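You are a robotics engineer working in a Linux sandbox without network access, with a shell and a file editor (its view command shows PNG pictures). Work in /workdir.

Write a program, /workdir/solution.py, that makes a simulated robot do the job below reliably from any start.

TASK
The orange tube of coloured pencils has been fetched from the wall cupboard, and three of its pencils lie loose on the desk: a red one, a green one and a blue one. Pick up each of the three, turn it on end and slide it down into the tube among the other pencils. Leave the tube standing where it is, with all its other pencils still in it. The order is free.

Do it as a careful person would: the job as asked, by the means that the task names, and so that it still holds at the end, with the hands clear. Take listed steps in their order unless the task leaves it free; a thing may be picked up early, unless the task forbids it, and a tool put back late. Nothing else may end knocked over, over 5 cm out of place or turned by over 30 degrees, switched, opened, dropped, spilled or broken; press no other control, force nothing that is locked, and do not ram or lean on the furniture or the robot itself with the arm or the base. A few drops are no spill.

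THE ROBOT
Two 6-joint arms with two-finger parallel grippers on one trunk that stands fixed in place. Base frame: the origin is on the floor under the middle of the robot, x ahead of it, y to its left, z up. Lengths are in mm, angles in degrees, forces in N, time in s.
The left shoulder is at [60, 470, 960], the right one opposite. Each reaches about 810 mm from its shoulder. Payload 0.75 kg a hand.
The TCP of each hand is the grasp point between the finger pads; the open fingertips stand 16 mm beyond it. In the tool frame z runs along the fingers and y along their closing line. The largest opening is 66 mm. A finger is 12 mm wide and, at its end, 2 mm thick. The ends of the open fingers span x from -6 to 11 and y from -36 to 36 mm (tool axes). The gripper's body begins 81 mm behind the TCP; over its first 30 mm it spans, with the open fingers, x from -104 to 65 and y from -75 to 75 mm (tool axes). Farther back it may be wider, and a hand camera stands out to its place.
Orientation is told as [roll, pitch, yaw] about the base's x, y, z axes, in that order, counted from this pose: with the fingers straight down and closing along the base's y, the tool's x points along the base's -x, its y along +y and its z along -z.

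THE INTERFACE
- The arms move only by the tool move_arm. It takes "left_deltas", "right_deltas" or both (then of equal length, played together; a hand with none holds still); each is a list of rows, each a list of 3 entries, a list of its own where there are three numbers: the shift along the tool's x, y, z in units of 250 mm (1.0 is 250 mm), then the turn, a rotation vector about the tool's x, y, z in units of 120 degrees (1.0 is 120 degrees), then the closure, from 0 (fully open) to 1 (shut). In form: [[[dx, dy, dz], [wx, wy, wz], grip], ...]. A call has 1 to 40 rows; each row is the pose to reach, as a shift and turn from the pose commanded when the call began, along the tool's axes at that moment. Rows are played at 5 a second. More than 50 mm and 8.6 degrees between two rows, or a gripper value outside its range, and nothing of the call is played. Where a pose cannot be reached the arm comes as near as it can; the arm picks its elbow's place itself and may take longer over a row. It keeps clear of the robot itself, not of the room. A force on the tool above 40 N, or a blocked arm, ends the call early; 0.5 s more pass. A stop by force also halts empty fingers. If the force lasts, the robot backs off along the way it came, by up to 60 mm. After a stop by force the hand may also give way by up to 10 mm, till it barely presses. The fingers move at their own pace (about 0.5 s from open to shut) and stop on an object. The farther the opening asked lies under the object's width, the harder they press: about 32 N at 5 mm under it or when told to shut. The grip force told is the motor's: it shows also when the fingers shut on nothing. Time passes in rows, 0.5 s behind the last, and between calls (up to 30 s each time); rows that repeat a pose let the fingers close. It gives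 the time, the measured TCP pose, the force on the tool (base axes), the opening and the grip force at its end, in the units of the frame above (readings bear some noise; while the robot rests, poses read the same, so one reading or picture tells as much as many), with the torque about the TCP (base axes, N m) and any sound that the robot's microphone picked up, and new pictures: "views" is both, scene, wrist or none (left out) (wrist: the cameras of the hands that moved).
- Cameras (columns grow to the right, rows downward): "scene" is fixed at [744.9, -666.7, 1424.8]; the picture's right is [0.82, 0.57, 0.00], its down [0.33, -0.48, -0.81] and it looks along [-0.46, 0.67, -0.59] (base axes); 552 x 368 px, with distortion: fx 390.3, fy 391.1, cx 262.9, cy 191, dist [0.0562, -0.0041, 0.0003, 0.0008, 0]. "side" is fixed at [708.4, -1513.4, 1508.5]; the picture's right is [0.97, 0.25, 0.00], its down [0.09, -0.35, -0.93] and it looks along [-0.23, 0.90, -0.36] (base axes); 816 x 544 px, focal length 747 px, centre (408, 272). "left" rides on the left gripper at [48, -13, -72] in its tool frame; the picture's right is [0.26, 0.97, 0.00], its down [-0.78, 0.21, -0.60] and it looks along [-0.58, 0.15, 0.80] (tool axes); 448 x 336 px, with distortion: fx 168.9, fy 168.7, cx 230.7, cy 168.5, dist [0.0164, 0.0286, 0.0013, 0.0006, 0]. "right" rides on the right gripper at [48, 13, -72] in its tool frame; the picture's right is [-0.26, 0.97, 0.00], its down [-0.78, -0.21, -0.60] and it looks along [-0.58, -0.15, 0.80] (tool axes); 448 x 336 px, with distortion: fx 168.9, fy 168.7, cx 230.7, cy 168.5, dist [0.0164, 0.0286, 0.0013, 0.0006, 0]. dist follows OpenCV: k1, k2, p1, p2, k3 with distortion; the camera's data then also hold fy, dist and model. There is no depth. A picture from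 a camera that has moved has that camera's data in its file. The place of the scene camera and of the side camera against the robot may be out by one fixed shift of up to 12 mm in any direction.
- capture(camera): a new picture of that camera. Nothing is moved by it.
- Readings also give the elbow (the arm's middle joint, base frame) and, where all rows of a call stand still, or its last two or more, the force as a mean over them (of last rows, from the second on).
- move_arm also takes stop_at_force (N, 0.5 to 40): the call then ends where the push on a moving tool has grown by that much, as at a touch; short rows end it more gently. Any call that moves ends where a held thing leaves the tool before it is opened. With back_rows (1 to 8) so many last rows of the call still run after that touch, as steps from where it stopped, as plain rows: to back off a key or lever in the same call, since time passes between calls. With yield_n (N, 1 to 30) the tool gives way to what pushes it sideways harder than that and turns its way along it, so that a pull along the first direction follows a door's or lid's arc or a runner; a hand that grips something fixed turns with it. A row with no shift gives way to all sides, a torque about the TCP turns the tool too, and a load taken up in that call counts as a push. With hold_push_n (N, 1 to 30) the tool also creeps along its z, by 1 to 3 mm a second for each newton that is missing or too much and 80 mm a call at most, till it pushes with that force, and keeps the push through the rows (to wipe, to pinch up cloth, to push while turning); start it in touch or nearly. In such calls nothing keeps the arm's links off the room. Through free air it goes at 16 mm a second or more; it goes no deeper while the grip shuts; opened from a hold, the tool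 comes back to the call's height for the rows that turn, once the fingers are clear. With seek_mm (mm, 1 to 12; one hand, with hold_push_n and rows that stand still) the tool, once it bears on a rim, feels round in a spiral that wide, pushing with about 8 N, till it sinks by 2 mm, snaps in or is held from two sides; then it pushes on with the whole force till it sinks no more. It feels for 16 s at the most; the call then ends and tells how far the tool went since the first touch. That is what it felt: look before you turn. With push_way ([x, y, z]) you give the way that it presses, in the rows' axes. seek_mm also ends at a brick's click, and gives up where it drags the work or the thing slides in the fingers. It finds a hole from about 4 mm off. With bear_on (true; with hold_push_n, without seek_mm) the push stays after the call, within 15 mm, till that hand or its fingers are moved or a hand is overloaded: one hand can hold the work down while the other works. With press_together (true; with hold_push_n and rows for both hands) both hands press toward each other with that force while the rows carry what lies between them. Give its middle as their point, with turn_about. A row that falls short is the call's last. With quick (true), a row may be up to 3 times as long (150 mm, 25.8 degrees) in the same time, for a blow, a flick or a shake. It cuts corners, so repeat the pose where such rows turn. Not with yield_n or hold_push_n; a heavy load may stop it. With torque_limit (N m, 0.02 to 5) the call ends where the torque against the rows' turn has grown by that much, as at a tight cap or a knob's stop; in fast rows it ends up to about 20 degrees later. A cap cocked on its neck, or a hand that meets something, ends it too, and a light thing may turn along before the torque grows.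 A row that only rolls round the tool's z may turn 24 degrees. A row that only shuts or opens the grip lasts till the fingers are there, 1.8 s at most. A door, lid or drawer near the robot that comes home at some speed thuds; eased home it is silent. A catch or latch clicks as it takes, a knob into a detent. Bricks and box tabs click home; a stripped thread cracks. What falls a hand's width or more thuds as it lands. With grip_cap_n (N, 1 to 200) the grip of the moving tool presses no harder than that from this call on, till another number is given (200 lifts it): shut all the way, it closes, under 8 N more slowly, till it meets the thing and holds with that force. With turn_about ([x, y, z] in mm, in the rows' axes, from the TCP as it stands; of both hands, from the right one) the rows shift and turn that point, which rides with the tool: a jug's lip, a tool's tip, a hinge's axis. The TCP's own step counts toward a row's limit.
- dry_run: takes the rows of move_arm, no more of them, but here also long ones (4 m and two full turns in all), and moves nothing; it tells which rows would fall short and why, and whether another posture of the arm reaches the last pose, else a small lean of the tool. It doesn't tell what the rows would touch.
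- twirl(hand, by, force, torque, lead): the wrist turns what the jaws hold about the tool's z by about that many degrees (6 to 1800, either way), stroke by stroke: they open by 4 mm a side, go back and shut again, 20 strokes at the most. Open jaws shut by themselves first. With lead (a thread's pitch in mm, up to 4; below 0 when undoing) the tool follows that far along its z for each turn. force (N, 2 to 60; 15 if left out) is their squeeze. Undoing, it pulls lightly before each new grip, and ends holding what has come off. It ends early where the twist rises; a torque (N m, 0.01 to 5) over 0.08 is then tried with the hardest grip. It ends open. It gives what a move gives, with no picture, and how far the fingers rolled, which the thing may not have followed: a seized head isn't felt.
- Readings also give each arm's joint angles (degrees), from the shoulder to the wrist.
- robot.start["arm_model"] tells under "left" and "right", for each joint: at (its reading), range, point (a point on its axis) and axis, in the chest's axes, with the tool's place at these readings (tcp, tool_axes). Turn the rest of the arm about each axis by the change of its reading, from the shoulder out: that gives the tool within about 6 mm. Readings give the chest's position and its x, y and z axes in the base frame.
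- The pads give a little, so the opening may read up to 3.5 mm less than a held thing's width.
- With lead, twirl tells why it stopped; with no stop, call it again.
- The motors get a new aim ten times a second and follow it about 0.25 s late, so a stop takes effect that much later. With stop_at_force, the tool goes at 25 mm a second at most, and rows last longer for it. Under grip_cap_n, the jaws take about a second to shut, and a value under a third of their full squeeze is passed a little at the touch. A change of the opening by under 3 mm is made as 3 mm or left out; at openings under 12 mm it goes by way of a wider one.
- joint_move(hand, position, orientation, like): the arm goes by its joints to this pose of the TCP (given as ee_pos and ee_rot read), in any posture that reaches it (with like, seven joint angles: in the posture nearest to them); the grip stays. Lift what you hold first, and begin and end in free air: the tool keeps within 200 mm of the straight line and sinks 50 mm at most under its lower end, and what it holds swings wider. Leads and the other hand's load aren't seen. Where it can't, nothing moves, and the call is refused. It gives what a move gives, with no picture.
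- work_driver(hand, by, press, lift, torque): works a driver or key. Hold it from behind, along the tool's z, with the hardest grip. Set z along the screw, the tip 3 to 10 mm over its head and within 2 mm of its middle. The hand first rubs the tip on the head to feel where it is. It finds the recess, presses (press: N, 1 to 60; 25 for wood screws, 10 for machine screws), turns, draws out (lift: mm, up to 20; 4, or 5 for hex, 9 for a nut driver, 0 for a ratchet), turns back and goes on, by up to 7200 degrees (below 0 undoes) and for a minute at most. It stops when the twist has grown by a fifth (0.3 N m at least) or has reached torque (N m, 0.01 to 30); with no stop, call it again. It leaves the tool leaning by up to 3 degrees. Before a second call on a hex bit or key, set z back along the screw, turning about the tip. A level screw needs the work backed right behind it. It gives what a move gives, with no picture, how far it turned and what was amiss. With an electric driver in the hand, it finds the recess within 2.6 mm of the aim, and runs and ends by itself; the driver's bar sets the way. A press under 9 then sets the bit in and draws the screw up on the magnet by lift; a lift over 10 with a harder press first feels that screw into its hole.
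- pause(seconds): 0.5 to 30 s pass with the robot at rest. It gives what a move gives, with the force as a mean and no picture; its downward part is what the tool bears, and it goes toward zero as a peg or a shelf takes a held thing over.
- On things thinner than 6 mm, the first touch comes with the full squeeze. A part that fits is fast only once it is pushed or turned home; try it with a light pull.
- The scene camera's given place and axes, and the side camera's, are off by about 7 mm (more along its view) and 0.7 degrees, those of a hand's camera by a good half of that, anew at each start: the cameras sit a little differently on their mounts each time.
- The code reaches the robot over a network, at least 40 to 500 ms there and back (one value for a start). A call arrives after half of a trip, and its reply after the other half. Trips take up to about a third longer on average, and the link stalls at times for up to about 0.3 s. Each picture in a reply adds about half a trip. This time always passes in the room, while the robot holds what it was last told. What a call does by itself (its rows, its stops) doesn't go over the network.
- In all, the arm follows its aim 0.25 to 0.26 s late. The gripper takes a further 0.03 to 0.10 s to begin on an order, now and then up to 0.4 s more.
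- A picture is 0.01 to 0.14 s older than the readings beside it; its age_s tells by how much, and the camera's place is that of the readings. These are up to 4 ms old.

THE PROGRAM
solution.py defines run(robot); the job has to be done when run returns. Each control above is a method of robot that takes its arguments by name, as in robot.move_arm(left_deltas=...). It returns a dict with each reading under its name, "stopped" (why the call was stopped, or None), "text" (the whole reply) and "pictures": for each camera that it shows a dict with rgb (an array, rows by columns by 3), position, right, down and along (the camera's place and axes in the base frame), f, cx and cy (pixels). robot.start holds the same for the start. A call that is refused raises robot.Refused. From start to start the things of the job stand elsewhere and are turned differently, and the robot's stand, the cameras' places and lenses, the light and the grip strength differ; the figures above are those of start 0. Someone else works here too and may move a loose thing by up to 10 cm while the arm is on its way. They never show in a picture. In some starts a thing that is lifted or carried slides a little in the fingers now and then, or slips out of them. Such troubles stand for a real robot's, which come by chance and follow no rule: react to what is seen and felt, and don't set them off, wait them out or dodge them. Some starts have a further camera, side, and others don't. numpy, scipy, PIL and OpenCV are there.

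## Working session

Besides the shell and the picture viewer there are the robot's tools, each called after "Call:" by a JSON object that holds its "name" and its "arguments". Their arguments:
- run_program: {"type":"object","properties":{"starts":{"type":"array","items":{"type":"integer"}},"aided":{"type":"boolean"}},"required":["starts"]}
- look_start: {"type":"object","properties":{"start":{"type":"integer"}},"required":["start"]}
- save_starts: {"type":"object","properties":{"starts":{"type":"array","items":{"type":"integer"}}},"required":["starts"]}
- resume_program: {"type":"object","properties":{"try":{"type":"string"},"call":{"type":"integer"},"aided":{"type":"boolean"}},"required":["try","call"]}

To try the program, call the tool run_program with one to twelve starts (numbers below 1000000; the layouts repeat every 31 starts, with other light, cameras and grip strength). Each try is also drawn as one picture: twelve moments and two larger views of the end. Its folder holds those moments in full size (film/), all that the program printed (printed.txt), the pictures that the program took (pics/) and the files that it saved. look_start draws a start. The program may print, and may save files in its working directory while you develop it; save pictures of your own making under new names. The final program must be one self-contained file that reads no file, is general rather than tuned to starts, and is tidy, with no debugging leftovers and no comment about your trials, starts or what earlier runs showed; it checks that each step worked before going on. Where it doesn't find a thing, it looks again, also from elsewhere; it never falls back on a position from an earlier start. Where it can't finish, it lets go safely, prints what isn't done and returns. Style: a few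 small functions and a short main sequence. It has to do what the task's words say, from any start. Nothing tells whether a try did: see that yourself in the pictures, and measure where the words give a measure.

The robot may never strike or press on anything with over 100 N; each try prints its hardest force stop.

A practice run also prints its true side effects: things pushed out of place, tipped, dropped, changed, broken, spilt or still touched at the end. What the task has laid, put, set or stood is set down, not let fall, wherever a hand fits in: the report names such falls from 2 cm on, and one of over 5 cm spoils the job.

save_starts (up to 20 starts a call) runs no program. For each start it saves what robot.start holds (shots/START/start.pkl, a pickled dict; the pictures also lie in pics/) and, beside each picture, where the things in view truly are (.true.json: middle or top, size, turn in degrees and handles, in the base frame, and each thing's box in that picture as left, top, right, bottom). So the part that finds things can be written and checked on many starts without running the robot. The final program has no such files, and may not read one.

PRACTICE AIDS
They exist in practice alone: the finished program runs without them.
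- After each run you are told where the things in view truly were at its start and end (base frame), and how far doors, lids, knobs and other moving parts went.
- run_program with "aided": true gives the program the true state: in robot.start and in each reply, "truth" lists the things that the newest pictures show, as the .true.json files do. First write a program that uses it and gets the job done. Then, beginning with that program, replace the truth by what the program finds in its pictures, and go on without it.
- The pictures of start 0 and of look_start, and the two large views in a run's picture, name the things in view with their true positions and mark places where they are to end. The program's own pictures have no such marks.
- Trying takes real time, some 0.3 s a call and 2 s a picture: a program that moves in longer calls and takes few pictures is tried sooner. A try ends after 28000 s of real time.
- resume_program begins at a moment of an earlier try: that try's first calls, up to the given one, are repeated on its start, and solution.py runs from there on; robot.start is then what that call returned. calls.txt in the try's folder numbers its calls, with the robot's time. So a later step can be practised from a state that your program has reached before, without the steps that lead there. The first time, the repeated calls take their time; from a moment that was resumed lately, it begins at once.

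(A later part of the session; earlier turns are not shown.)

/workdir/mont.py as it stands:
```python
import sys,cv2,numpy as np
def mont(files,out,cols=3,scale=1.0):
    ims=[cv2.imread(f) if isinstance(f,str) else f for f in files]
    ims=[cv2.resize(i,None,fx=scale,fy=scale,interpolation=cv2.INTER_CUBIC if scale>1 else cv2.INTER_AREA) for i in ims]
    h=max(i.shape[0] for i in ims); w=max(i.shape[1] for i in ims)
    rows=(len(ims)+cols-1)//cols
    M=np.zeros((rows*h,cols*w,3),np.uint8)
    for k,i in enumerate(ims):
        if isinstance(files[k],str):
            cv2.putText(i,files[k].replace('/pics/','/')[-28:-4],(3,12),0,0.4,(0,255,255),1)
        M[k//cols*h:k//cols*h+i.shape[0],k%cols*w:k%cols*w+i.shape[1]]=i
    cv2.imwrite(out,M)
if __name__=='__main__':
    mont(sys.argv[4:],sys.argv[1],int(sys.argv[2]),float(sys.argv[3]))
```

```bash
cd /workdir && cat dev/d_plan.py dev/e_steps.py
```

```text
# ---------------------------------------------------------------- planning

RELEASE = RIM + 30.0        # height of the pinch at which the fingers just clear the other pencils
LIFT = 200.0
LEANS = 0, 10, 20, 30, 38


def hang(by_point):
    """How much of a pencil lies beyond the fingers."""
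    return LENGTH - np.where(by_point, 35.0, 20.0)


def hold(by_point, lean):
    """The tool in the frame of a pencil (x toward its point), leaning out over the held end."""
    return (turn("z", np.where(by_point, 0, 180)) @ shift(hang(by_point) - LENGTH / 2, 0, 0)
            @ turn("y", -np.asarray(lean)) @ PINCH)


def beyond(*distances):
    return norm(np.maximum(distances, 0), axis=0)


def risk(arm, joints, room, floor=-np.inf, mind_tube=True, other_poses=None):
    """Grows as a posture nears the tube, the other arm, the stand or the given floor, and as it
    hangs low over anything but bare desk. Infinite beyond the joints' range."""
    middles, radii = arm.balls(joints)
    x, z = middles[..., 0], middles[..., 2]
    gap = np.minimum(z - floor, beyond(x - STAND_FRONT, z - STAND_TOP))
    if mind_tube and room.tube is not None:
        beside = norm(middles[..., :2] - room.tube, axis=-1) - TUBE_RADIUS
        gap = np.minimum(gap, beyond(beside, z - RIM - 25))
    for pose in [arm.other.aim] if other_poses is None else other_poses:
        others, other_radii = arm.other.balls(arm.other.joints(pose))
        apart = (cdist(middles.reshape(-1, 3), others) - other_radii).min(1)
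        gap = np.minimum(gap, apart.reshape(z.shape) - 20)
    doubt = np.maximum(x + radii - 580, 0) / 40
    if room.clear is not None:
        doubt += (np.clip((radii + 70 - read_map(room.clear, middles)) / 70, 0, 1.4) ** 2
                  * np.clip((DESK + 200 - z + radii) / 70, 0, 2.2))
    total = np.exp((40 - (gap - radii).min(-1)) / 10) + doubt.max(-1)
    return np.where(((joints >= JOINT_LOW) & (joints <= JOINT_HIGH)).all(-1), total, np.inf)


def strain(joints, easy_elbow=55):
    """Grows as the elbow or the wrist straightens, which leaves little room for corrections."""
    return (np.maximum(easy_elbow - joints[..., 2], 0) + np.maximum(32 - joints[..., 4], 0)) ** 2 / 500


def travel(arm, goal, room):
    """Moves by the joints to a pose, on the safest short curve, high over the desk."""
    start, end = arm.joints(arm.aim), arm.joints(goal)

    def curves(bulges, count):
        t = np.linspace(0, 1, count)[:, None]
        return start + t * (end - start) + np.sin(np.pi * t * [1, 2]) @ bulges

    bulge = np.zeros((2, 6))
    for spread in 1.0, 0.5, 0.25:
        size = np.linspace(0, spread, 60)[:, None, None] * np.outer([1, 0.4], [20, 20, 20, 40, 25, 40])
        bulges = bulge + size * rng.normal(size=size.shape)
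        paths = curves(bulges, 20)
        risks = np.minimum(risk(arm, paths[:, 1:-1], room, RIM), 1000)
        best = np.argmin(risks.mean(1) + norm(np.diff(paths, axis=1), axis=-1).sum(1) / 60)
        bulge = bulges[best]
    if risks[best].max() > max(2 * TOO_RISKY, 2 * risks[best, 0]):
        raise Setback(f"no clear way for the {arm.side} arm")
    path = curves(bulge, 500)
    poses = arm.links(path)[1]
    steps = inv(poses[:-1]) @ poses[1:]
    rows = np.cumsum(np.max([norm(steps[:, :3, 3], axis=1) / 42, norm(rotation_vector(steps), axis=1) / 7.5,
                             np.abs(np.diff(path, axis=0)).max(1) / 14], 0))
    marks = np.linspace(0, rows[-1], int(rows[-1]) + 2)[1:]
    arm.move(poses[1:][np.searchsorted(rows, marks)])


def desk_cost(arm, poses, room):
    """The risk of going down to these tool poses on the desk and up again."""
    joints = arm.joints(shift(0, 0, np.array([0, LIFT]))[:, None] @ poses)
    return (risk(arm, joints, room, other_poses=[]) + strain(joints)).max(0)


def poses_over_tube(arm, lean, room):
    """Tool poses that hold the pencil upright over the tube, from high to low, for each heading,
    and what each heading costs. A hand that keeps to its own side leaves room for the other."""
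    headings = np.arange(0, 360, 6)
    heights = np.linspace(RIM + hang(False) + 90, RELEASE, 3)[:, None]
    poses = pointing(*room.tube, heights, headings, 90 - lean) @ PINCH
    joints = arm.joints(poses)
    away = headings - angle(*(arm.other.shoulder[:2] - room.tube)[::-1])
    costs = (risk(arm, joints, room, mind_tube=False, other_poses=[]) + strain(joints, 80)).max(0)
    return poses.swapaxes(0, 1), costs + 0.5 * (1 - np.cos(np.radians(away)))


def tube_cost(arm, by_point, lean, room):
    """The risk of putting a pencil in that is held like this. Blunt end first it would catch on
    the points of the others."""
    return np.inf if by_point else poses_over_tube(arm, lean, room)[1].min()


def free_spots(arms, room):
    """Poses for a pencil on bare desk, and what it costs to go on from each."""
    x, y, heading = combinations(np.arange(310, 560, 15), np.arange(-350, 351, 25), np.arange(0, 360, 30))
    spots = pointing(x, y, LYING, heading)
    axis = np.linspace([-LENGTH / 2, 0, 0], [LENGTH / 2, 0, 0], 7)
    points = place(spots, axis)
    taken = np.vstack([room.tube] + [place(pencil, axis)[:, :2] for pencil in room.pencils.values()])
    apart = norm(points[..., None, :2] - taken, axis=-1).min(-1)
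    space = np.minimum(read_map(room.bare, points), apart - 25).min(1)
    spots, space = spots[space > 25], space[space > 25]
    if not len(spots):
        raise Setback("no free place is seen on the desk")
    retake = np.min([2 * desk_cost(arm, spots @ hold(False, lean), room) + tube_cost(arm, False, lean, room)
                     for arm in arms for lean in (0, 20)], 0)
    return spots, np.minimum(retake, 2 * TOO_RISKY) + np.maximum(70 - space, 0) / 30


def choose_grasp(arms, room):
    """The safest way to take one of the lying pencils. A grasp gets two tries at the tube, or none
    if it only serves to lay the pencil in a better place."""
    spots, onward = free_spots(arms, room)
    grasps = []
    for arm in arms:
        for by_point, lean in zip(*combinations([False, True], LEANS)):
            direct = tube_cost(arm, by_point, lean, room)
            detour = 2 + (desk_cost(arm, spots @ hold(by_point, lean), room) + onward).min()
            for colour, pencil in room.pencils.items():
                at_desk = desk_cost(arm, [pencil @ hold(by_point, lean)], room)[0]
                cost = at_desk + min(direct, detour) + ((lean - 12) / 40) ** 2 + 0.1 * rng.random()
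                if at_desk < TOO_RISKY and cost < 3 * TOO_RISKY:
                    grasps.append(Grasp(cost, arm, colour, by_point, lean, 2 * (direct < detour)))
    if not grasps:
        raise Setback("no pencil is in sight and within reach")
    return min(grasps, key=lambda grasp: grasp.cost)


def choose_spot(arm, room):
    """A tool pose that lays the held pencil where it is easy to go on from."""
    spots, onward = free_spots((arm, arm.other), room)
    poses = spots @ hold(arm.grasp.by_point, arm.grasp.lean)
    costs = desk_cost(arm, poses, room)
    if costs.min() > TOO_RISKY:
        raise Setback("no free place on the desk is in reach")
    swing = norm(arm.joints(poses) - arm.joints(arm.aim), axis=1) / 300
    return poses[np.argmin(np.where(costs > TOO_RISKY, np.inf, costs + onward + swing))]


def choose_viewpoints(arm, holder_poses, room):
    """Two tool poses that show the tube's mouth from different sides, clear of the fingers."""
    heading, dip, distance, roll = combinations(np.arange(0, 360, 8), [20, 32], [210, 270], [-90, 90])
    poses = (pointing(*room.tube, RIM + 45, heading, 90 - dip) @ shift(0, 0, -distance)
             @ turn("z", roll) @ turn("y", 10) @ shift(-48, 13 * arm.sign, 72))
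    joints = arm.joints(poses)
    costs = risk(arm, joints, room, RIM - 10, other_poses=holder_poses) + dip / 60 + distance / 200
    crossing = np.sin(np.radians(heading[:, None] - heading)) ** 2
    pairs = (costs[:, None] + costs + cdist(joints, joints) / 150 + 1 / (crossing + 0.01)
             + cdist(joints, [arm.joints(arm.aim)]) / 300)
    room.view_cost = pairs.min()
    if pairs.min() > 3 * TOO_RISKY:
        raise Setback("no view of the tube from the side")
    return list(poses[list(np.unravel_index(pairs.argmin(), pairs.shape))])


# ---------------------------------------------------------------- steps

LOOKOUTS = [(300, 300, 1160, 27, 12), (320, 230, 1170, 27, 20), (330, 220, 1130, -5, 8)]


def survey(arms, room, wanted):
    """Finds the tube and the wanted pencils, from further places while any is missing."""
    free = [arm for arm in arms if not arm.grasp]
    pictures, tube_seen = [], False
    for x, y, z, roll, pitch in LOOKOUTS:
        for arm in free:
            travel(arm, shift(x, y * arm.sign, z) @ turn("x", -roll * arm.sign)
                   @ turn("y", 180 - pitch) @ turn("z", 15 * arm.sign), room)
        fresh = [Picture(arms[0].robot, "scene")] + [arm.look() for arm in free]
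        tube_seen |= locate_tube(fresh, room)
        pictures += fresh
        found = {colour: find_pencil(pictures, colour) for colour in wanted}
        room.pencils = {colour: pose for colour, pose in found.items() if pose is not None}
        if tube_seen and len(room.pencils) == len(wanted):
            break
    if len(free) == 2:
        if not tube_seen:
            raise Setback("the tube is not seen standing on the desk")
        room.bare, room.clear = map_desk(pictures)


def sight(grasp, pictures, room):
    """Looks again for the chosen pencil; gives the tool pose that takes it."""
    locate_tube(pictures, room)
    pencil = find_pencil(pictures[:1], grasp.colour, room.pencils[grasp.colour])
    if pencil is None:
        raise Setback(f"the {grasp.colour} pencil is not where it was")
    room.pencils[grasp.colour] = pencil
    return pencil @ hold(grasp.by_point, grasp.lean)


def hover(arms, room):
    """Brings a hand high over a pencil which, as seen from there, it can take."""
    for _ in range(3):
        grasp = choose_grasp(arms, room)
        arm, pose = grasp.arm, room.pencils[grasp.colour] @ hold(grasp.by_point, 0)
        outward = shift(*pose[:3, 3]) @ turn("z", arm.joints(pose)[0])
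        travel(arm, outward @ turn("y", -8) @ shift(0, 0, LIFT + 30) @ inv(outward) @ pose, room)
        pose = sight(grasp, [arm.look(), Picture(arm.robot, "scene")], room)
        if pose[:3, 1] @ arm.aim[:3, 1] > 0.7 and risk(arm, arm.joints(pose), room) < TOO_RISKY:
            return grasp, pose
    raise Setback("no pencil can be taken as planned")


def touch_desk(arm, pose):
    """Lowers the tool from just above the pose until the fingertips meet the desk."""
    for force in 8, 12, 16:
        arm.slide(arm.aim_for(shift(0, 0, 16) @ pose), step=SLOW)
        arm.play(arm.line(shift(0, 0, -40) @ arm.aim, step=3), stop_at_force=force)
        if arm.pose()[2, 3] < pose[2, 3] + 9:
            return
        arm.slide(shift(0, 0, 60) @ pose, shift(0, 0, 35) @ pose, step=SLOW)
    raise Setback("something is in the way above the desk")


def pick_up(arms, room):
    grasp, pose = hover(arms, room)
    arm = grasp.arm
    arm.slide(shift(0, 0, LIFT - 20) @ pose, shift(0, 0, 35) @ pose)
    before, pose = pose, sight(grasp, [arm.look()], room)
    change = inv(before) @ pose
    if (norm(change[:3, 3]) > 45 or norm(rotation_vector(change)) > 20
            or risk(arm, arm.joints(pose), room) > 2 * TOO_RISKY):
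        raise Setback(f"the {grasp.colour} pencil does not lie as it seemed to")
    if norm(change[:3, 3]) > 12:
        arm.slide(shift(0, 0, 50) @ pose, shift(0, 0, 35) @ pose)
        pose = sight(grasp, [arm.look()], room)
    arm.closure = 0.5
    touch_desk(arm, pose)
    arm.open_to(0)
    if not arm.holds_pencil():
        arm.open_to(33)
        raise Setback(f"the fingers missed the {grasp.colour} pencil")
    arm.grasp = grasp
    del room.pencils[grasp.colour]
    arm.slide(shift(0, 0, LIFT) @ pose)
    return grasp


def let_go(arm):
    arm.open_to(22)
    arm.grasp = None
    arm.rise()


def lay_down(arm, room):
    pose = choose_spot(arm, room)
    travel(arm, shift(0, 0, LIFT) @ pose, room)
    arm.slide(shift(0, 0, 35) @ pose)
    touch_desk(arm, pose)
    let_go(arm)


def inspect(arm, viewpoints, room):
    """Looks from both viewpoints; gives the views, the held pencil's point and its direction."""
    views = [centre_on_tube(arm.other.look())]
    viewpoints.reverse()
    travel(arm.other, viewpoints[0], room)
    views.append(centre_on_tube(arm.other.look()))
    pinch = (arm.pose() @ inv(PINCH))[:3, 3]
    point, up = measure_held(views, arm.grasp.colour, pinch[2] - hang(False) - RIM)
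    offset = (point + hang(False) * up)[:2]
    if norm(offset) > 50:
        room.tube = pinch[:2] - offset
        raise Setback("the tube is not under the hand")
    return views, point, up


def line_up(arm, viewpoints, tried, room):
    """Sets the pencil upright over a gap in the tube, and adds the gap to those tried. Gives the
    tool's height at which the point will be level with the rim."""
    views, point, up = inspect(arm, viewpoints, room)
    tried.append(find_gap(views, room.inserted, tried))
    for _ in range(5):
        miss, pose = tried[-1] + [0, 0, 32] - point, arm.pose()
        if norm(miss[:2]) < 5 and abs(miss[2]) < 15 and norm(up[:2]) < 0.05:
            return pose[2, 3] - point[2]
        pivot = shift(*(pose @ inv(PINCH))[:3, 3] - up * hang(False))
        upright = pivot @ turn("x", angle(up[1], up[2])) @ turn("y", -angle(up[0], up[2])) @ inv(pivot)
        goal = arm.aim_for(shift(*miss) @ upright @ pose)
        arm.slide(shift(0, 15, 35) @ goal, goal, step=SLOW)
        views, point, up = inspect(arm, viewpoints, room)
    raise Setback("the pencil does not settle over the tube")


def insert(arm, room):
    poses, costs = poses_over_tube(arm, arm.grasp.lean, room)
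    poses = poses[np.argmin(costs + norm(arm.joints(poses[:, 0]) - arm.joints(arm.aim), axis=1) / 400)]
    viewpoints = choose_viewpoints(arm.other, poses, room)
    travel(arm, shift(0, 15, 0) @ poses[0], room)
    arm.slide(shift(0, 0, -45) @ poses[0], step=SLOW)
    travel(arm.other, viewpoints[0], room)
    tried = []
    for _ in range(3):
        level = line_up(arm, viewpoints, tried, room)
        over = arm.aim
        if arm.ease_down(level, 8):
            _, point, up = inspect(arm, viewpoints, room)
            entered = norm(point[:2]) < TUBE_RADIUS - 8 and norm(up[:2]) < 0.1
            if entered and arm.ease_down(level - 15, 8) and arm.ease_down(poses[-1][2, 3], 20):
                let_go(arm)
                arm.other.look(), arm.look()
                return
        arm.slide(over, shift(0, 0, 35) @ over, over, step=SLOW)
    raise Setback(f"the {arm.grasp.colour} pencil does not go in")


def regroup(arms):
    """Notes which hands are empty and lifts both clear."""
    for arm in arms:
        if arm.grasp and not arm.holds_pencil():
            let_go(arm)
        arm.rise()
        if not arm.grasp:
            arm.closure = 0.0


def run(robot):
    arms = Arm(robot, "left"), Arm(robot, "right")
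    arms[0].other, arms[1].other = arms[::-1]
    room, loose = Room(), list(COLOURS)
    for _ in range(8):
        try:
            regroup(arms)
            grasp = arms[0].grasp or arms[1].grasp
            survey(arms, room, [c for c in loose if not grasp or c != grasp.colour])
            if not loose:
                break
            grasp = grasp or pick_up(arms, room)
            if grasp.tries and tube_cost(grasp.arm, False, grasp.lean, room) < TOO_RISKY:
                grasp.arm.grasp = grasp._replace(tries=grasp.tries - 1)
                insert(grasp.arm, room)
                room.inserted += (grasp.colour,)
                loose.remove(grasp.colour)
            else:
                lay_down(grasp.arm, room)
        except Setback as setback:
            print(setback)
    print("not done:", loose)
```

```bash
cd /workdir && cat dev/b_see.py dev/shim_log.py
```

```text
# ---------------------------------------------------------------- seeing

FINGERS = np.array([[(0, 112), (182, 110), (186, 142), (88, 336), (0, 336)],   # in the left picture
                    [(276, 136), (448, 220), (448, 336), (316, 336), (274, 165)]])
CELL = 5.0


class Picture:
    """A picture that is read at points of the room. It holds logarithms of red, green and blue,
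    whose differences hardly depend on the light. What is hidden reads as NaN."""

    def __init__(self, robot, camera):
        self.camera = camera
        self.data = data = robot.capture(camera=camera)["pictures"][camera]
        self.position = np.array(data["position"], float)
        self.axes = Rotation.from_matrix([data["right"], data["down"], data["along"]]).as_matrix()
        self.tones = np.log(cv2.GaussianBlur(np.float32(data["rgb"]), (0, 0), 0.6) + 6)
        if camera != "scene":
            for finger in FINGERS:
                self.hide(finger if camera == "left" else [448, 0] + finger * [-1, 1])

    def hide(self, pixels):
        hidden = np.zeros(self.tones.shape[:2], np.uint8)
        cv2.fillConvexPoly(hidden, cv2.convexHull(np.int32(np.clip(pixels, -9999, 9999))), 1)
        self.tones[hidden > 0] = np.nan

    def hide_tube(self, tube):
        """Pencils are printed on the tube."""
        heading, z = combinations(np.radians(np.arange(0, 360, 30)), np.linspace(DESK, RIM, 6))
        points = np.c_[tube + (TUBE_RADIUS + 8) * np.c_[np.cos(heading), np.sin(heading)], z]
        points = points[(points - self.position) @ self.axes[2] > 20]
        if len(points):
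            self.hide(self.pixels(points))

    def pixels(self, points):
        x, y, depth = np.moveaxis((points - self.position) @ self.axes.T, -1, 0)
        x, y = x / np.maximum(depth, 1), y / np.maximum(depth, 1)
        k1, k2 = self.data.get("dist", (0, 0))[:2]
        stretch = self.data["f"] * np.polyval([k2, k1, 1], np.minimum(x * x + y * y, 3))
        return np.stack([self.data["cx"] + x * stretch, self.data["cy"] + y * stretch], -1)

    def read(self, points):
        """The tones at a table of points."""
        return cv2.remap(self.tones, np.float32(self.pixels(points)), None, cv2.INTER_LINEAR,
                         borderValue=(np.nan,) * 3)


def tint(tones, colour):
    """How much the tones show of a colour."""
    r, g, b = np.moveaxis(tones, -1, 0)
    if colour == "orange":
        return np.minimum(g - b, 2.5 * (r - g))
    if colour == "red":
        return np.maximum(r - g - 0.6 * np.abs(g - b), 0.2)
    return np.maximum(g - np.maximum(r, b) if colour == "green" else b - np.maximum(r, g), -0.05)


def ramp(values, low, high):
    return np.clip((values - low) / (high - low), 0, 1)


def table(xs, ys, z=0.0):
    return np.stack(np.broadcast_arrays(np.asarray(xs, float)[:, None], ys, z), -1)


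def map_desk(pictures):
    """Maps of how far each place lies inside the bare desk, and inside the space that is clear for
    a hand, which takes in the gap between the robot and the desk."""
    points = table(np.arange(*AREA[0], CELL), np.arange(*AREA[1], CELL), DESK)
    marks = np.array([p.read(points) @ [[1, 1], [-1, 0], [0, 0]] for p in pictures])   # redness, brightness
    woods = (marks > np.nanpercentile(marks, 85, (1, 2), keepdims=True) - [0.17, 0.8]).all(-1)
    distances = np.where(np.isnan(marks[..., 0]), np.inf, [norm(points - p.position, axis=-1) for p in pictures])
    wood = np.choose(distances.argmin(0), woods)
    wood = ndimage.grey_opening(ndimage.median_filter(np.uint8(wood), 9), 9) > 0
    clear = np.logical_or.accumulate(wood[::-1])[::-1]
    return [CELL * (ndimage.distance_transform_edt(inside) - ndimage.distance_transform_edt(~inside))
            for inside in (wood, clear)]


def read_map(desk_map, points):
    cells = (points[..., :2] - [AREA[0][0], AREA[1][0]]) / CELL
    return ndimage.map_coordinates(desk_map, np.moveaxis(cells, -1, 0), order=1, mode="nearest")


def facing(picture, x, y, z):
    """An upright frame whose x points toward the camera."""
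    return shift(x, y, z) @ turn("z", angle(picture.position[1] - y, picture.position[0] - x))


def tube_likeness(picture, frames):
    """How well the tube fits with its mouth at each frame: a dark collar over orange, and edges."""
    def tones(radius, headings, depths):
        heading, depth = combinations(np.radians(headings), depths)
        return picture.read(place(frames, np.c_[radius * np.cos(heading), radius * np.sin(heading), -depth]))

    def orange(*where):
        return ramp(tint(tones(*where), "orange"), 0.7, 1.1)

    front, sides, depths = np.linspace(-64, 64, 7), [-86, 86], np.linspace(3, 155, 14)
    clues = [1.5 * orange(TUBE_RADIUS, front, [15, 76]), 0.5 * orange(TUBE_RADIUS, front, [32, 54]),
             -orange(TUBE_RADIUS + 5, sides, [15, 35, 55, 75]),
             ramp((tones(TUBE_RADIUS, front, [12, 14]) - tones(TUBE_RADIUS, front, [8, 5]))[..., 0], 0, 0.9),
             1.5 * ramp(norm(tones(TUBE_RADIUS - 2, sides, depths)
                             - tones(TUBE_RADIUS + 2, sides, depths), axis=-1), 0, 0.7)]
    unlikely = ((frames[:, 2, 3] - RIM) / 80) ** 2 + (frames[:, 2, 1] / 0.3) ** 2
    return sum(np.nan_to_num(clue).mean(-1) for clue in clues) - unlikely


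def find_tube(picture):
    """The frame of the tube's mouth as this picture has it (z along the tube), and a likeness
    that is above 0 if it is the tube."""
    frames = facing(picture, *combinations(np.arange(*AREA[0], CELL), np.arange(*AREA[1], CELL), RIM))
    band = tint(picture.read(place(frames, [(25, -15, -76), (25, 15, -76), (29, 0, -15)])), "orange")
    frames = frames[np.argsort(np.nansum(band, 1))[-2000:]]
    likeness = tube_likeness(picture, frames)
    for spread in 1.0, 0.7, 0.5, 0.3, 0.15:
        frames = np.repeat(frames[np.argsort(likeness)[-12:]], 30, 0)
        depth, y, z, roll = spread * rng.normal(0, [0.04, 2, 2, 2.5], (len(frames), 4)).T
        ray = frames[:, :3, 3] - picture.position
        frames = shift(*depth * ray.T) @ frames @ shift(0, y, z) @ turn("x", roll)
        likeness = tube_likeness(picture, frames)
    picture.likeness = likeness.max(); picture.best = frames[likeness.argmax()]
    return frames[likeness.argmax()], likeness.max() - 1.9


def locate_tube(pictures, room):
    """Updates the tube's place and hides it in the pictures; tells whether any of them shows it."""
    sightings = []
    for picture in pictures:
        mouth, likeness = find_tube(picture)
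        tube = room.tube
        if likeness > 0:
            ray = mouth[:3, 3] - picture.position
            tube = (mouth[:3, 3] + ray * (RIM - mouth[2, 3]) * ray[2] / (ray[2] ** 2 + 0.1 * ray @ ray))[:2]
            sightings.append((*tube, likeness, (200 if picture.camera == "scene" else norm(ray)) ** -2))
        if tube is not None:
            picture.hide_tube(tube)
    if sightings:
        tubes, likeness, weights = np.hsplit(np.array(sightings), [2, 3])
        agree = norm(tubes - tubes[likeness.argmax()], axis=1) < 70
        room.tube = np.average(tubes, 0, weights[:, 0] * agree)
    return bool(sightings)


def trace_pencil(picture, colour, frame):
    """Follows a stripe of paint along the frame's x. Gives how much is painted, the frame set on
    the stripe, and for each end its x and how like a sharpened point it looks (NaN if hidden)."""
    along, across = np.arange(-220.0, 221), np.arange(-15.0, 16)
    for _ in range(3):
        tones = picture.read(place(frame, table(along, across)))
        paint = tint(tones, colour)
        ridge = np.maximum(paint[:, 9:-9] - np.fmax(paint[:, :-18], paint[:, 18:]), 0)
        total = np.cumsum(np.nan_to_num(ramp(ridge[:, 3:-3].max(1), 0.04, 0.24) - 0.5, nan=-0.1))
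        last = np.argmax(total - np.minimum.accumulate(total))
        first = np.argmin(total[:last + 1])
        if last - first < 30 or first < 14 or last > len(along) - 15:
            return 0.0, frame, []
        weight = np.nan_to_num(ridge[first:last]) ** 2 + 1e-9
        slope, offset = np.polyfit(along[first:last], weight @ across[9:-9] / weight.sum(1), 1,
                                   w=ramp(weight.max(1), 0, 0.05))
        frame = frame @ shift(0, offset, 0) @ turn("z", angle(slope, 1))
    ends = []
    for index, way in (first, -1), (last, 1):
        past = tones[index + way * np.arange(3, 11), :, 1:]
        paler = past[:, 13:18] - past[:, [7, 8, 22, 23]].max(1, keepdims=True)
        ends.append((along[index], paler.min(2).max(1).mean()))
    return 2 * (total[last] - total[first]) - 3 * max(last - first - 200, 0), frame, ends


def find_stripes(picture, colour, plane, xs, ys):
    """Traces the likeliest stripes of a colour in a part of a plane."""
    points = table(np.arange(*xs, 2), np.arange(*ys, 2))
    paint = np.nan_to_num(tint(picture.read(place(plane, points)), colour), nan=tint(np.zeros(3), colour))
    thin = cv2.morphologyEx(paint, cv2.MORPH_TOPHAT, np.ones((9, 9), np.uint8)) > 0.12
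    lines = cv2.HoughLinesP(np.uint8(thin), 1, np.pi / 120, 18, minLineLength=20, maxLineGap=3)
    ends = [] if lines is None else [(points[b, a], points[d, c]) for a, b, c, d in lines[:, 0]]
    ends.sort(key=lambda pair: -norm(pair[1] - pair[0]))
    stripes = [trace_pencil(picture, colour, plane @ shift(*(a + b) / 2) @ turn("z", angle(*(b - a)[1::-1])))
               for a, b in ends[:16]]
    return [stripe for stripe in stripes if stripe[0] > 55]


def find_pencil(pictures, colour, near=None):
    """The pose of a lying pencil, x toward its point, or None. The end that is nearer to the
    camera tells its place."""
    found = []
    for picture in pictures:
        for length, frame, ends in find_stripes(picture, colour, shift(0, 0, LYING), *AREA):
            (back, front), sharp = np.transpose(ends)
            sharper = np.diff(np.nan_to_num(np.clip(sharp, -0.1, 0.4), nan=0.1))[0]
            distance = norm(place(frame, table([back, front], [0.0])[:, 0]) - picture.position, axis=1)
            painted = LENGTH - CONE
            middle = [back + painted / 2, front - painted / 2][np.argmin(distance + 1000 * np.isnan(sharp))]
            pose = frame @ pointing(middle, 0, 0, 0 if sharper > 0 else 180) @ shift(CONE / 2, 0, 0)
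            score = min(length, painted) + 100 * abs(sharper)
            if near is not None:
                score -= 0.5 * norm(pose[:3, 3] - near[:3, 3])
            found.append((score, pose, length, sharp, picture))
    score, pose, *picture.info = max(found, key=lambda entry: entry[0], default=(0, None))
    picture.score = score
    return pose if score > (110 if near is None else 70) else None


def centre_on_tube(picture):
    """From now on the picture's points count from the middle of the tube's mouth, which cancels
    the error in the camera's pose."""
    mouth, likeness = find_tube(picture)
    if likeness < 0:
        raise Setback("the tube is not where it was")
    level = shift(*-mouth[:3, 3]) @ facing(picture, *mouth[:3, 3]) @ inv(mouth)
    picture.position, picture.axes = place(level, [picture.position])[0], picture.axes @ level[:3, :3].T
    return picture


def sight_held(view, colour):
    """The way from the camera to the point of a pencil held over the tube, and the normal of the
    plane in which that pencil is seen."""
    plane = facing(view, 0, 0, 0) @ turn("y", -90)
    stripes = [stripe for stripe in find_stripes(view, colour, plane, (0, 220), (-130, 130))
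               if abs(stripe[1][2, 0]) > 0.7]
    if not stripes:
        raise Setback(f"the {colour} pencil is not seen over the tube")
    _, frame, ends = max(stripes, key=lambda stripe: stripe[0] - abs((inv(plane) @ stripe[1])[1, 3]) / 2)
    low, high = sorted(place(frame, [(x, 0, 0) for x, _ in ends]), key=lambda end: end[2])
    ray = low - CONE * unit(high - low) - view.position
    return ray, unit(np.cross(ray, high - low))


def measure_held(views, colour, expected_height):
    """The held pencil's point and upward direction, from two views centred on the tube."""
    cameras = np.array([view.position for view in views])
    rays, normals = map(np.array, zip(*(sight_held(view, colour) for view in views)))
    points = [cameras[i] + rays[i] * ((cameras[j] - cameras[i]) @ normals[j]) / (rays[i] @ normals[j])
              for i, j in ((0, 1), (1, 0))]
    up = np.cross(*normals)
    height = np.median([points[0][2], points[1][2], expected_height])
    return points[0] + up * (height - points[0][2]) / up[2], unit(up * up[2])


def find_gap(views, colours, tried):
    """A spot in the tube's mouth that is away from the flat tops of the pencils of these colours,
    and from the spots tried before."""
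    spots = table(np.arange(-24, 25, 1.5), np.arange(-24, 25, 1.5)).reshape(-1, 3)
    spots = spots[norm(spots, axis=1) < 24]
    crowding = (norm(spots, axis=1) / 17) ** 8 + norm(spots, axis=1) / 500
    for colour in colours:
        stubs = spots[:, None] + table([0], [0], np.arange(4, 13))
        paint = [np.nan_to_num(tint(view.read(stubs), colour) - tint(np.zeros(3), colour)).mean(1) for view in views]
        chance = np.exp(6 * sum(shown / max(shown.max(), 0.1) for shown in paint))
        views[0].tops = getattr(views[0], "tops", []) + [spots[chance.argmax()]]
        crowding += np.exp(-(cdist(spots, spots) / 9) ** 2) @ chance / chance.sum()
    for spot in tried:
        crowding += np.exp(-(norm(spots - spot, axis=1) / 9) ** 2)
    return spots[crowding.argmin()]



import pickle, time, traceback
np.set_printoptions(precision=1,suppress=True,linewidth=200)
NAMES={'red':'bright red coloured pencil','green':'grass green coloured pencil','blue':'royal blue coloured pencil','tube':'pencil tube'}
TRUE=globals().get('TRUE',{}); LOG=[]; ROOM=[]; NOTES=[]; TEXT=[]
def note(*a): TEXT.append(' '.join(str(x) for x in a))
def _truth(o):
    for t in o.get('truth',[]):
        for k,n in NAMES.items():
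            if t['name']==n: TRUE[k]=t
class Spy:
    def __init__(s,r): s.r=r; s.start=r.start; s.Refused=r.Refused; LOG.append(('start',{},r.start)); _truth(r.start)
    def __getattr__(s,n):
        def f(**k):
            o=getattr(s.r,n)(**k); LOG.append((n,k,o)); _truth(o)
            if n=='move_arm':
                h='left' if 'left_deltas' in k else 'right'
                note(len(LOG)-1,'t',o['time_s'],h[0],len(k[h+'_deltas']),'rows',k.get('stop_at_force',''),o[h+'_ee_pos'],o[h+'_ee_rot'],'F',o[h+'_ft_force'],'w',o[h+'_width'],(o['stopped'] or '')[:90],'REACH' if 'out of reach' in o['text'] else '')
            else: note(len(LOG)-1,n,k)
            return o
        return f
def _brief(v):
    if isinstance(v,np.ndarray) and v.shape==(4,4): return f'<{v[:3,3]} hd {angle(v[1,0],v[0,0]):.0f}>'
    if isinstance(v,Grasp): return f'G({v.cost:.1f} {v.arm.side} {v.colour} pt={v.by_point} lean={v.lean} t{v.tries})'
    if isinstance(v,(tuple,list)): return '('+' '.join(_brief(x) for x in v)+')'
    if isinstance(v,np.ndarray) and v.size>12: return 'arr'
    if isinstance(v,np.ndarray): return np.array2string(v,precision=3 if abs(v).max()<=1.01 else 1)
    return str(v)
def _wrap(name):
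    f=globals()[name]
    def g(*a,**k):
        t=time.process_time(); v=None
        try: v=f(*a,**k)
        except Setback as e: note('   ',name,'SETBACK',e); raise
        finally:
            key=a[1] if name in('find_pencil','measure_held') else 'tube' if name=='locate_tube' else None
            tr=TRUE.get(key)
            if name=='survey': ROOM[:]=[a[1],a[0]]
            if name=='locate_tube': ROOM[:1]=[a[1]]
            held=[x for x in ROOM[1] if x.grasp] if len(ROOM)>1 else []
            extra=(held[0].pose(),a[1],False,held[0].grasp.lean,ROOM[0].tube) if name=='measure_held' else (a[1],ROOM[0].tube,a[2] if len(a)>2 else None) if name=='find_pencil' else None
            if key: NOTES.append((name.replace('locate','find'),[p.index for p in a[0]],extra,v,{k:dict(x) for k,x in TRUE.items()}))
        note('   ',name,key or '',_brief(v),a[1].tube if name=='locate_tube' else '',[round(float(getattr(p,'likeness',0)),1) for p in a[0]] if name in('locate_tube','measure_held') else '',f'cpu {time.process_time()-t:.2f}',*(['TRUE',tr['centre'],tr['tilt']] if tr else []),*([TRUE['tube']['centre'][:2],TRUE['tube']['tilt']] if tr and name=='measure_held' else []))
        return v
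    globals()[name]=g
for _n in ('locate_tube','find_pencil','measure_held','find_gap','choose_grasp','choose_spot','choose_viewpoints','survey','pick_up','insert','lay_down','line_up'):
    if _n in globals(): _wrap(_n)
_init=Picture.__init__
def _pinit(s,*a,**k): _init(s,*a,**k); s.index=len(LOG)-1
Picture.__init__=_pinit
_play=Arm.play
def _pl(s,poses,**k):
    ok=_play(s,poses,**k); d=inv(poses[-1])@s.pose()
    TEXT[-1]+=f' err {s.pose()[:3,3]-poses[-1][:3,3]} {norm(rotation_vector(d)):.1f}deg q {s.joints(s.pose()).round().astype(int)}'+(' FLIP' if s.reading[s.side+'_joint angles'][5]<0 else '')
    return ok
Arm.play=_pl
_run=run
def run(robot):
    try: _run(Spy(robot))
    except Exception: note(traceback.format_exc()); raise
    finally:
        pickle.dump(LOG,open('log.pkl','wb')); pickle.dump(NOTES,open('notes.pkl','wb')); open('trace.txt','w').write('\n'.join(TEXT)+'\n')
```

```bash
cd /workdir && cat tr.sh seg.sh mh.sh pic.py dev/t_lag.py; ls runs | tail -15; grep -n "SETBACK" runs/013_start5/trace.txt runs/013_start8/trace.txt runs/013_start30/trace.txt | cut -c1-160
```

```text
#!/bin/bash
grep -v -e capture -e find_tube -e survey -e 'pick_up  None' -e 'choose_view' runs/$1/trace.txt | sed 's/stopped in row/STOP/;s/ ([a-z]* hand): the force on the tool changed by as much as was asked.*err/ err/;s/ cpu [0-9.]*//;s/, /,/g;s/  */ /g;s/ rows//' | cut -c1-${2:-200}
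#!/bin/bash
# seg.sh RUN from to [width]
./tr.sh $1 400 | awk -v a=$2 -v b=$3 '$2=="t"{n=$1} n>=a&&n<=b' | grep -v ' w 66.0 .*q' | sed 's/\.0,/,/g;s/\.0\]/]/g;s/measure_held//' | cut -c1-${4:-170}
#!/bin/bash
grep -h -e measure_held -e 'line_up' -e 'insert' runs/$1/trace.txt | sed 's/measure_held//;s/cpu [0-9.]*//;s/  */ /g;s/\.0,/,/g;s/\.0\]/]/g;s/\[ /[/g' | cut -c1-140
import sys,pickle,cv2,numpy as np
from mont import mont
def pics(run,idx):
    L=pickle.load(open(f'runs/{run}/log.pkl','rb')); out=[]
    for i in idx:
        for c,p in L[i][2]['pictures'].items():
            im=p['rgb'][...,::-1].copy(); cv2.putText(im,f'{run} {i} {c}',(3,12),0,0.4,(0,255,255),1); out.append(im[:336,:448] if c!='scene' else cv2.resize(im,(448,299)))
    return out
if __name__=='__main__':
    ims=[]
    for a in sys.argv[3:]:
        r,i=a.split(':'); ims+=pics(r,[int(x) for x in i.split(',')])
    mont(ims,'v/a.png',int(sys.argv[1]),float(sys.argv[2]))
"""lag history of every ease_down"""
import sys,re,glob
for f in sorted(glob.glob(f'/workdir/runs/{sys.argv[1]}*/trace.txt')):
    print(f.split('/')[-2]); last={}; cur=None
    for l in open(f):
        m=re.match(r'(\d+) t \S+ ([lr]) (\d+) rows.* w (\S+) .*err \[\s*(\S+)\s+(\S+)\s+(\S+?)\s*\]',l)
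        if m and 2<float(m[4])<10:
            last=(m[1],float(m[7]))
            if cur is not None:
                if int(m[3])<=4: cur.append(f'{float(m[7])-base:.0f}')
                else: print('  ',*cur,'BACK'); cur=None
        if re.match(r'\s+line_up\s+\d',l): base=last[1]; cur=[f'#{last[0]} base {base:.0f}:']
        if cur is not None and 'measure_held' in l: cur.append('|')
        if cur is not None and ' insert ' in l: print('  ',*cur,l.split()[1]); cur=None
009_start8
010_start2
011_start2
012_start0
012_start2
012_start23
012_start4
012_start5
012_start8
013_start0
013_start30
013_start4
013_start5
013_start8
013_start9
runs/013_start5/trace.txt:34:    line_up SETBACK the tube is not under the hand
runs/013_start5/trace.txt:35:    insert SETBACK the tube is not under the hand
runs/013_start5/trace.txt:262:    insert SETBACK the blue pencil does not go in
runs/013_start5/trace.txt:315:    insert SETBACK the blue pencil does not go in
runs/013_start5/trace.txt:338:    pick_up SETBACK no clear way for the left arm
runs/013_start8/trace.txt:74:    line_up SETBACK the tube is not where it was
runs/013_start8/trace.txt:75:    insert SETBACK the tube is not where it was
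runs/013_start8/trace.txt:264:    pick_up SETBACK the left arm was stopped on its way
runs/013_start30/trace.txt:33:    measure_held SETBACK the red pencil is not seen over the tube
runs/013_start30/trace.txt:34:    line_up SETBACK the red pencil is not seen over the tube
runs/013_start30/trace.txt:35:    insert SETBACK the red pencil is not seen over the tube
```

```bash
cd /workdir && sed -n 1,36p runs/013_start5/trace.txt | grep -v capture | sed 's/  */ /g;s/, /,/g;s/stopped in row.*err/STOP err/' | cut -c1-190; grep -n capture runs/013_start5/trace.txt | sed -n 1,9p | cut -c1-40 | tr '\n' ' '
```

```text
1 t 2.1 l 7 rows [301.3,300.7,1161.0] [-24.5,-16.5,-8.3] F [9.2,-3.3,11.4] w 66.0 err [1.3 0.7 1. ] 0.8deg q [-22 -14 89 -20 84 -11]
2 t 4.2 r 6 rows [300.9,-298.9,1158.0] [24.2,-16.4,8.5] F [8.7,3.2,9.1] w 66.0 err [ 0.9 1.1 -2. ] 0.9deg q [ 22 -14 89 20 83 12]
 locate_tube tube True [512.5 105.9] [2.7,2.3,0.8] cpu 0.17 TRUE [505.0,119.0,833.0] 0
 find_pencil red <[428.8 262.6 753.5] hd -87> cpu 0.11 TRUE [435.0,265.0,753.0] 90
 find_pencil green <[ 492.8 -125.5 753.5] hd -90> cpu 0.08 TRUE [485.0,-104.0,753.0] 90
 find_pencil blue <[ 412.2 -240.6 753.5] hd -92> cpu 0.15 TRUE [405.0,-235.0,753.0] 90
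 survey None cpu 0.66
 choose_grasp G(0.5 left red pt=False lean=10 t2) cpu 0.16
6 t 9.4 l 11 rows [395.4,340.9,1000.1] [7.5,-4.4,-86.6] F [2.7,-0.8,6.9] w 66.0 err [ 0.3 -0.6 6.8] 1.2deg q [-21 7 96 -1 69 66]
 locate_tube tube True [515.3 105.1] [3.4,2.8] cpu 0.15 TRUE [505.0,119.0,833.0] 0
 find_pencil red <[440.1 262.7 753.5] hd -87> cpu 0.06 TRUE [435.0,265.0,753.0] 90
9 t 13.0 l 8 rows [439.6,329.9,806.7] [0.6,-10.9,-86.9] F [4.0,-0.8,6.1] w 66.0 err [ 3.3 -2.3 6.4] 1.1deg q [-15 35 99 -15 43 82]
 locate_tube tube True [547.6 47.2] [2.0] cpu 0.07 TRUE [505.0,119.0,833.0] 0
 find_pencil red <[439.3 262.6 753.5] hd -87> cpu 0.06 TRUE [435.0,265.0,753.0] 90
11 t 15.5 l 5 rows [433.8,331.1,780.6] [-0.6,-10.1,-86.5] F [3.7,0.1,6.8] w 33.1 err [ 1.8 -3.3 5.6] 1.0deg q [-16 38 100 -15 40 83]
12 t 17.7 l 14 rows 8 [433.4,330.9,767.6] [-0.6,-10.0,-86.3] F [7.8,-1.8,3.6] w 32.4 STOP err [ 1.4 -3.5 32.6] 1.0deg q [-16 40 100 -16 38 83]
13 t 19.3 l 2 rows [433.0,331.2,767.7] [-0.6,-9.9,-86.5] F [6.2,-1.6,-0.2] w 6.2 err [-0.4 0.3 0.1] 0.2deg q [-16 40 101 -16 38 83]
14 t 21.5 l 7 rows [431.4,331.3,954.0] [-2.1,-9.4,-87.1] F [-2.4,-0.2,-9.6] w 6.2 err [ -3.9 -0.8 -11.3] 2.3deg q [-16 21 88 -10 71 75]
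 pick_up G(0.5 left red pt=False lean=10 t2) cpu 0.61
 choose_viewpoints (<[ 508.7 -70. 1017.9] hd -11> <[ 407.6 -53.2 1051.1] hd 123>) cpu 0.01
15 t 28.4 l 29 rows [536.1,72.2,1159.5] [-2.0,78.9,111.1] F [-17.7,9.1,-4.8] w 5.5 err [-6.6 -0.8 -3.6] 1.5deg q [-29 31 64 -78 38 -96]
16 t 30.9 l 8 rows [540.0,58.0,1124.6] [-3.8,79.9,109.7] F [4.8,-0.4,6.3] w 5.5 err [-2.7 0. 6.5] 0.9deg q [-30 33 67 -88 36 -85]
17 t 37.4 r 28 rows [507.9,-72.2,1016.3] [-69.7,3.7,169.2] F [-12.7,-9.2,1.1] w 66.0 err [-0.8 -2.2 -1.6] 0.9deg q [ 28 37 76 83 46 163]
19 t 43.1 r 21 rows [410.1,-51.8,1034.4] [56.6,4.6,-58.2] F [9.2,13.9,-0.2] w 66.0 err [ 2.5 1.4 -16.7] 2.0deg q [ 57 20 90 -51 23 157]
 measure_held red ([ 53.2 -85. 46.2] [-0.094 -0.005 0.996]) [2.4,2.2] cpu 0.05 TRUE [551.0,40.0,1052.0] 175 [505.0,119.0] 0
 line_up SETBACK the tube is not under the hand
 insert SETBACK the tube is not under the hand
21 t 47.3 r 13 rows [302.3,-298.5,1153.2] [23.6,-16.2,8.3] F [5.9,4.3,-2.4] w 66.0 err [ 2.3 1.5 -6.8] 1.2deg q [ 23 -13 90 19 83 12]
3:3 capture {'camera': 'scene'} 4:4 capture {'camera': 'left'} 5:5 capture {'camera': 'right'} 13:7 capture {'camera': 'left'} 14:8 capture {'camera': 'scene'} 18:10 capture {'camera': 'left'} 30:18 capture {'camera': 'right'} 32:20 capture {'camera': 'right'} 37:22 capture {'camera': 'scene'} 
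```

```bash
cd /workdir && cat > ln.sh <<'E'
#!/bin/bash
# ln.sh RUN fromline toline [w]
sed -n $2,$3p runs/$1/trace.txt | sed "s/ capture {'camera': '\(.\)[a-z]*'}/\1/" | awk '/^[0-9]+[slr]$/{c=c" "$0;next}{if(c!="")printf "[%s ] ",c; c=""; print}' | grep -v -e 'survey  None' -e 'pick_up  G' | sed 's/  */ /g;s/, /,/g;s/stopped in row.*err/STOP err/;s/ cpu [0-9.]*//;s/\.0,/,/g;s/\.0\]/]/g;s/ rows//' | cut -c1-${4:-170}
E
chmod +x ln.sh; ./ln.sh 013_start8 45 82 | grep -v find_pencil; echo; ./ln.sh 013_start8 250 268| grep -v find_pencil;  grep -n "^1[5-7][0-9] .*stopped" runs/013_start8/trace.txt | cut -c1-250; echo; ./ln.sh 013_start30 15 35 | grep -v find_pencil
```

```text
 choose_grasp G(0.6 left red pt=False lean=20 t2)
28 t 37.1 l 12 [365,435.7,999.7] [8.8,-1.2,-88.7] F [1.8,-1.6,8.3] w 66.0 err [-1.3 -0.8 6.4] 0.9deg q [ -6 -3 106 0 68 82]
[ 29l 30s ] locate_tube tube True [497.3 222.9] [3,2.2] TRUE [514,223,833] 0
31 t 39.8 l 8 [394.2,436.2,806.8] [0.8,-19.7,-89.2] F [4.9,-0.4,5.1] w 66.0 err [2.6 0.2 7. ] 1.0deg q [ 6 28 113 -29 43 117]
[ 32l ] locate_tube tube True [572.3 74.4] [3.1] TRUE [514,223,833] 0
33 t 41.0 l 2 [392.4,423.6,802.4] [-0.2,-20.1,-89.5] F [-10.7,1.5,5.2] w 66.0 err [-3.6 1.4 2.6] 0.3deg q [ 4 29 113 -30 43 116]
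[ 34l ] locate_tube tube True [572.7 81.6] [3.1] TRUE [514,223,833] 0
35 t 42.7 l 4 [397.6,422.6,781] [-0.2,-19.7,-89.5] F [-11.8,1.1,5.9] w 33.1 err [-3. 2. 2.8] 0.5deg q [ 3 33 112 -31 40 118]
36 t 44.7 l 14 8 [398.3,421.8,768.6] [-0.2,-19.7,-89.4] F [-8.7,-0.1,2.5] w 33.1 STOP err [-2.3 1.2 30.4] 0.4deg q [ 3 35 112 -33 38 120]
37 t 45.9 l 2 [399.5,421.6,768.5] [0,-19.6,-89.4] F [-1.7,1,1.3] w 6.2 err [ 1.2 -0.2 -0.1] 0.2deg q [ 3 35 112 -33 38 120]
38 t 47.9 l 7 [394.3,420.4,954.9] [-0.8,-20,-89.4] F [-2.8,1.1,-8.8] w 6.2 err [-2.8 -1.7 -9.9] 0.8deg q [ 3 11 102 -21 70 101]
 choose_viewpoints (<[ 517.9 -29. 1017.9] hd -19> <[ 420.1 1.7 1051.1] hd 115>)
39 t 54.4 l 29 [562.1,108,1162.2] [-2,69.3,117.6] F [-17.2,9.2,-6.2] w 5.5 err [-4.9 1.6 -2.9] 1.1deg q [ -26 31 58 -54 40 -119]
40 t 56.5 l 8 [564.2,90.9,1125.3] [-2.8,70.2,117] F [5.9,-1.5,7] w 5.5 err [-2.8 -0.5 5.2] 1.0deg q [ -28 33 62 -62 35 -110]
41 t 63.2 r 29 [518.3,-29.9,1016.8] [-69.9,3.9,161] F [-14.4,-10.9,1] w 66.0 err [ 0.4 -0.9 -1.1] 0.7deg q [ 34 40 72 86 33 167]
[ 42r ] 43 t 68.2 r 21 [422.4,2.3,1055.4] [58.8,6.1,-65.9] F [1.8,1.2,5.5] w 66.0 err [2.3 0.6 4.3] 1.0deg q [ 62 30 73 -54 36 165]
[ 44r ] line_up SETBACK the tube is not where it was
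 insert SETBACK the tube is not where it was
45 t 71.9 r 14 [305.1,-298,1158.1] [24,-17,8] F [9.7,4.9,7.5] w 66.0 err [ 5.1 2. -1.9] 0.5deg q [ 22 -13 89 19 82 12]
[ 46s 47r ] locate_tube tube True [499.5 216.4] [2.2,2.3] TRUE [514,223,833] 0

 choose_grasp G(0.6 left blue pt=False lean=20 t2)
165 t 248.3 l 11 [375.2,60,990.8] [4.4,-5.8,-89] F [-13,17.3,-5.6] w 66.0 err [ 0.4 2.6 -2.5] 1.0deg q [-52 39 53 0 81 36]
[ 166l 167s ] locate_tube tube True [497.7 213.5] [1.2,2.1] TRUE [514,223,833] 0
168 t 251.0 l 8 [404.3,42.6,805.9] [0.2,-19.7,-91.9] F [4.1,-5.3,4.1] w 66.0 err [ 1.8 -3.4 6.1] 0.4deg q [-46 52 69 -19 47 57]
[ 169l ] locate_tube tube False [497.7 213.5] [0.7] TRUE [514,223,833] 0
170 t 252.8 l 5 [399.9,41.4,778.1] [-0.2,-20.1,-92.5] F [3.2,-1.7,4] w 33.1 err [ 4.2 -0.1 3.5] 0.3deg q [-46 55 70 -21 43 60]
171 t 254.8 l 14 8 [399.5,41.9,765.8] [-0.2,-20.1,-92.6] F [-0.6,0.6,1.1] w 33.4 STOP err [ 3.8 0.4 31.2] 0.2deg q [-46 56 70 -22 42 61]
172 t 256.0 l 2 [399.1,41.9,765.8] [-0.1,-20,-92.6] F [0,-1.1,0] w 6.2 err [-0.4 0. 0. ] 0.1deg q [-46 56 70 -22 42 61]
173 t 258.1 l 7 [394.8,44.2,886.1] [-1.2,-18.7,-92.2] F [2.8,-2.4,0.6] w 0.0 STOP err [ -2.7 6.1 -78.7] 1.7deg q [-47 45 65 -17 59 53]
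 pick_up SETBACK the left arm was stopped on its way
174 t 259.3 l 2 [394.5,43.7,886.3] [-1.3,-18.9,-92.2] F [-1.7,1.4,1.9] w 22.1 err [-0.3 -0.5 0.2] 0.2deg q [-47 45 65 -17 59 53]
175 t 260.5 l 3 [393,44.4,955.5] [-2.6,-17.9,-91.9] F [-2.4,2.6,-8.7] w 22.1 err [ -1.8 0.2 -15.4] 1.6deg q [-47 42 56 -15 72 49]
176 t 263.3 l 11 [302.4,300,1159.8] [-24.8,-17.8,-8.5] F [9.5,-5.8,8.2] w 66.0 err [ 2.4 -0. -0.2] 0.9deg q [-22 -14 90 -20 82 -10]
177 t 264.2 r 1 [300.4,-300.3,1159.9] [24.2,-17,8.7] F [5.1,0.1,6.7] w 66.0 err [ 0.4 -0.3 -0.1] 0.4deg q [ 22 -14 89 20 83 11]
230:151 t 225.1 r 14 rows 8 [403.7, -341.0, 766.5] [-0.4, -0.2, 89.7] F [1.1, 2.2, 3.3] w 33.6 stopped in row 8 (right hand): the force on the tool changed by as much as was asked; the   err [ 4.2  3.6 31. ] 1.0deg q [ 21  37 106   0  37 -69]
238:157 t 237.3 r 14 rows 8 [400.2, -101.5, 766.6] [-0.1, 0.0, 89.9] F [0.5, 0.8, 0.7] w 6.2 stopped in row 8 (right hand): the force on the tool changed by as much as was asked; the   err [ 4.2  0.9 32. ] 0.9deg q [ 47  56  68   0  56 -43]
261:171 t 254.8 l 14 rows 8 [399.5, 41.9, 765.8] [-0.2, -20.1, -92.6] F [-0.6, 0.6, 1.1] w 33.4 stopped in row 7 (left hand): the force on the tool changed by as much as was asked; the c  err [ 3.8  0.4 31.2] 0.2deg q [-46  56  70 -22  42  61]
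263:173 t 258.1 l 7 rows  [394.8, 44.2, 886.1] [-1.2, -18.7, -92.2] F [2.8, -2.4, 0.6] w 0.0 stopped in row 5 (left hand): the held thing left the tool; the commanded pose is now the   err [ -2.7   6.1 -78.7] 1.7deg q [-47  45  65 -17  59  53]

 locate_tube tube True [495.3 242.8] [2.5,3.2] TRUE [498,255,833] 0
9 t 12.3 l 10 [440.2,344.5,804.1] [0.6,-30.5,-95.1] F [3.7,0.3,5.7] w 65.9 err [ 1.6 -2.6 5.2] 0.7deg q [ -4 38 100 -42 50 121]
[ 10l ] locate_tube tube True [505.6 40.4] [2.2] TRUE [498,255,833] 0
11 t 14.5 l 5 [433.8,344.9,780.4] [0.3,-30,-94.8] F [3.7,0.7,5.6] w 33.0 err [ 4.5 -2.6 5.7] 0.9deg q [ -4 41 102 -43 47 124]
12 t 16.8 l 14 8 [432.1,345,765.5] [0.1,-30,-95] F [1.2,0.1,0.6] w 32.3 STOP err [ 2.8 -2.5 30.8] 0.9deg q [ -4 43 102 -45 45 126]
13 t 18.1 l 2 [431.8,345.5,765.2] [0,-29.8,-94.9] F [-3.1,0.6,-0.8] w 6.6 err [-0.3 0.5 -0.3] 0.2deg q [ -4 43 102 -44 45 126]
14 t 20.3 l 7 [426.8,345.6,953.6] [-1.7,-29.9,-93.9] F [0.6,-1.2,-9.1] w 6.6 err [ -4.2 0.8 -10.3] 1.5deg q [ -4 20 93 -32 71 102]
 choose_viewpoints (<[ 418.6 -108.2 1051.1] hd 147> <[ 500.5 -82.9 1017.9] hd 5>)
15 t 24.8 l 19 [491.5,62.2,1166.1] [-0.7,59.3,155.9] F [-12.3,13.9,-8.5] w 6.6 err [-4.6 2.5 -0.9] 0.9deg q [-51 27 56 34 46 140]
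16 t 27.2 l 8 [497,46.6,1127.3] [-1.1,60.3,155.7] F [2.4,-1.4,7.3] w 6.6 err [0.9 1.9 5.3] 0.9deg q [-52 30 60 40 41 132]
17 t 29.6 r 8 [420,-108,1057.8] [58.7,4.6,-33] F [3.4,0.7,6.3] w 65.9 err [1.4 0.2 6.7] 0.9deg q [38 12 97 54 23 32]
[ 18r ] 19 t 35.2 r 22 [500.8,-84.4,1016.3] [-69.3,3.7,-175.2] F [-19,-8.5,-1.5] w 65.9 err [ 0.3 -1.5 -1.6] 1.0deg q [ 24 43 65 75 65 164]
[ 20r ] measure_held SETBACK the red pencil is not seen over the tube
 line_up SETBACK the red pencil is not seen over the tube
 insert SETBACK the red pencil is not seen over the tube
```

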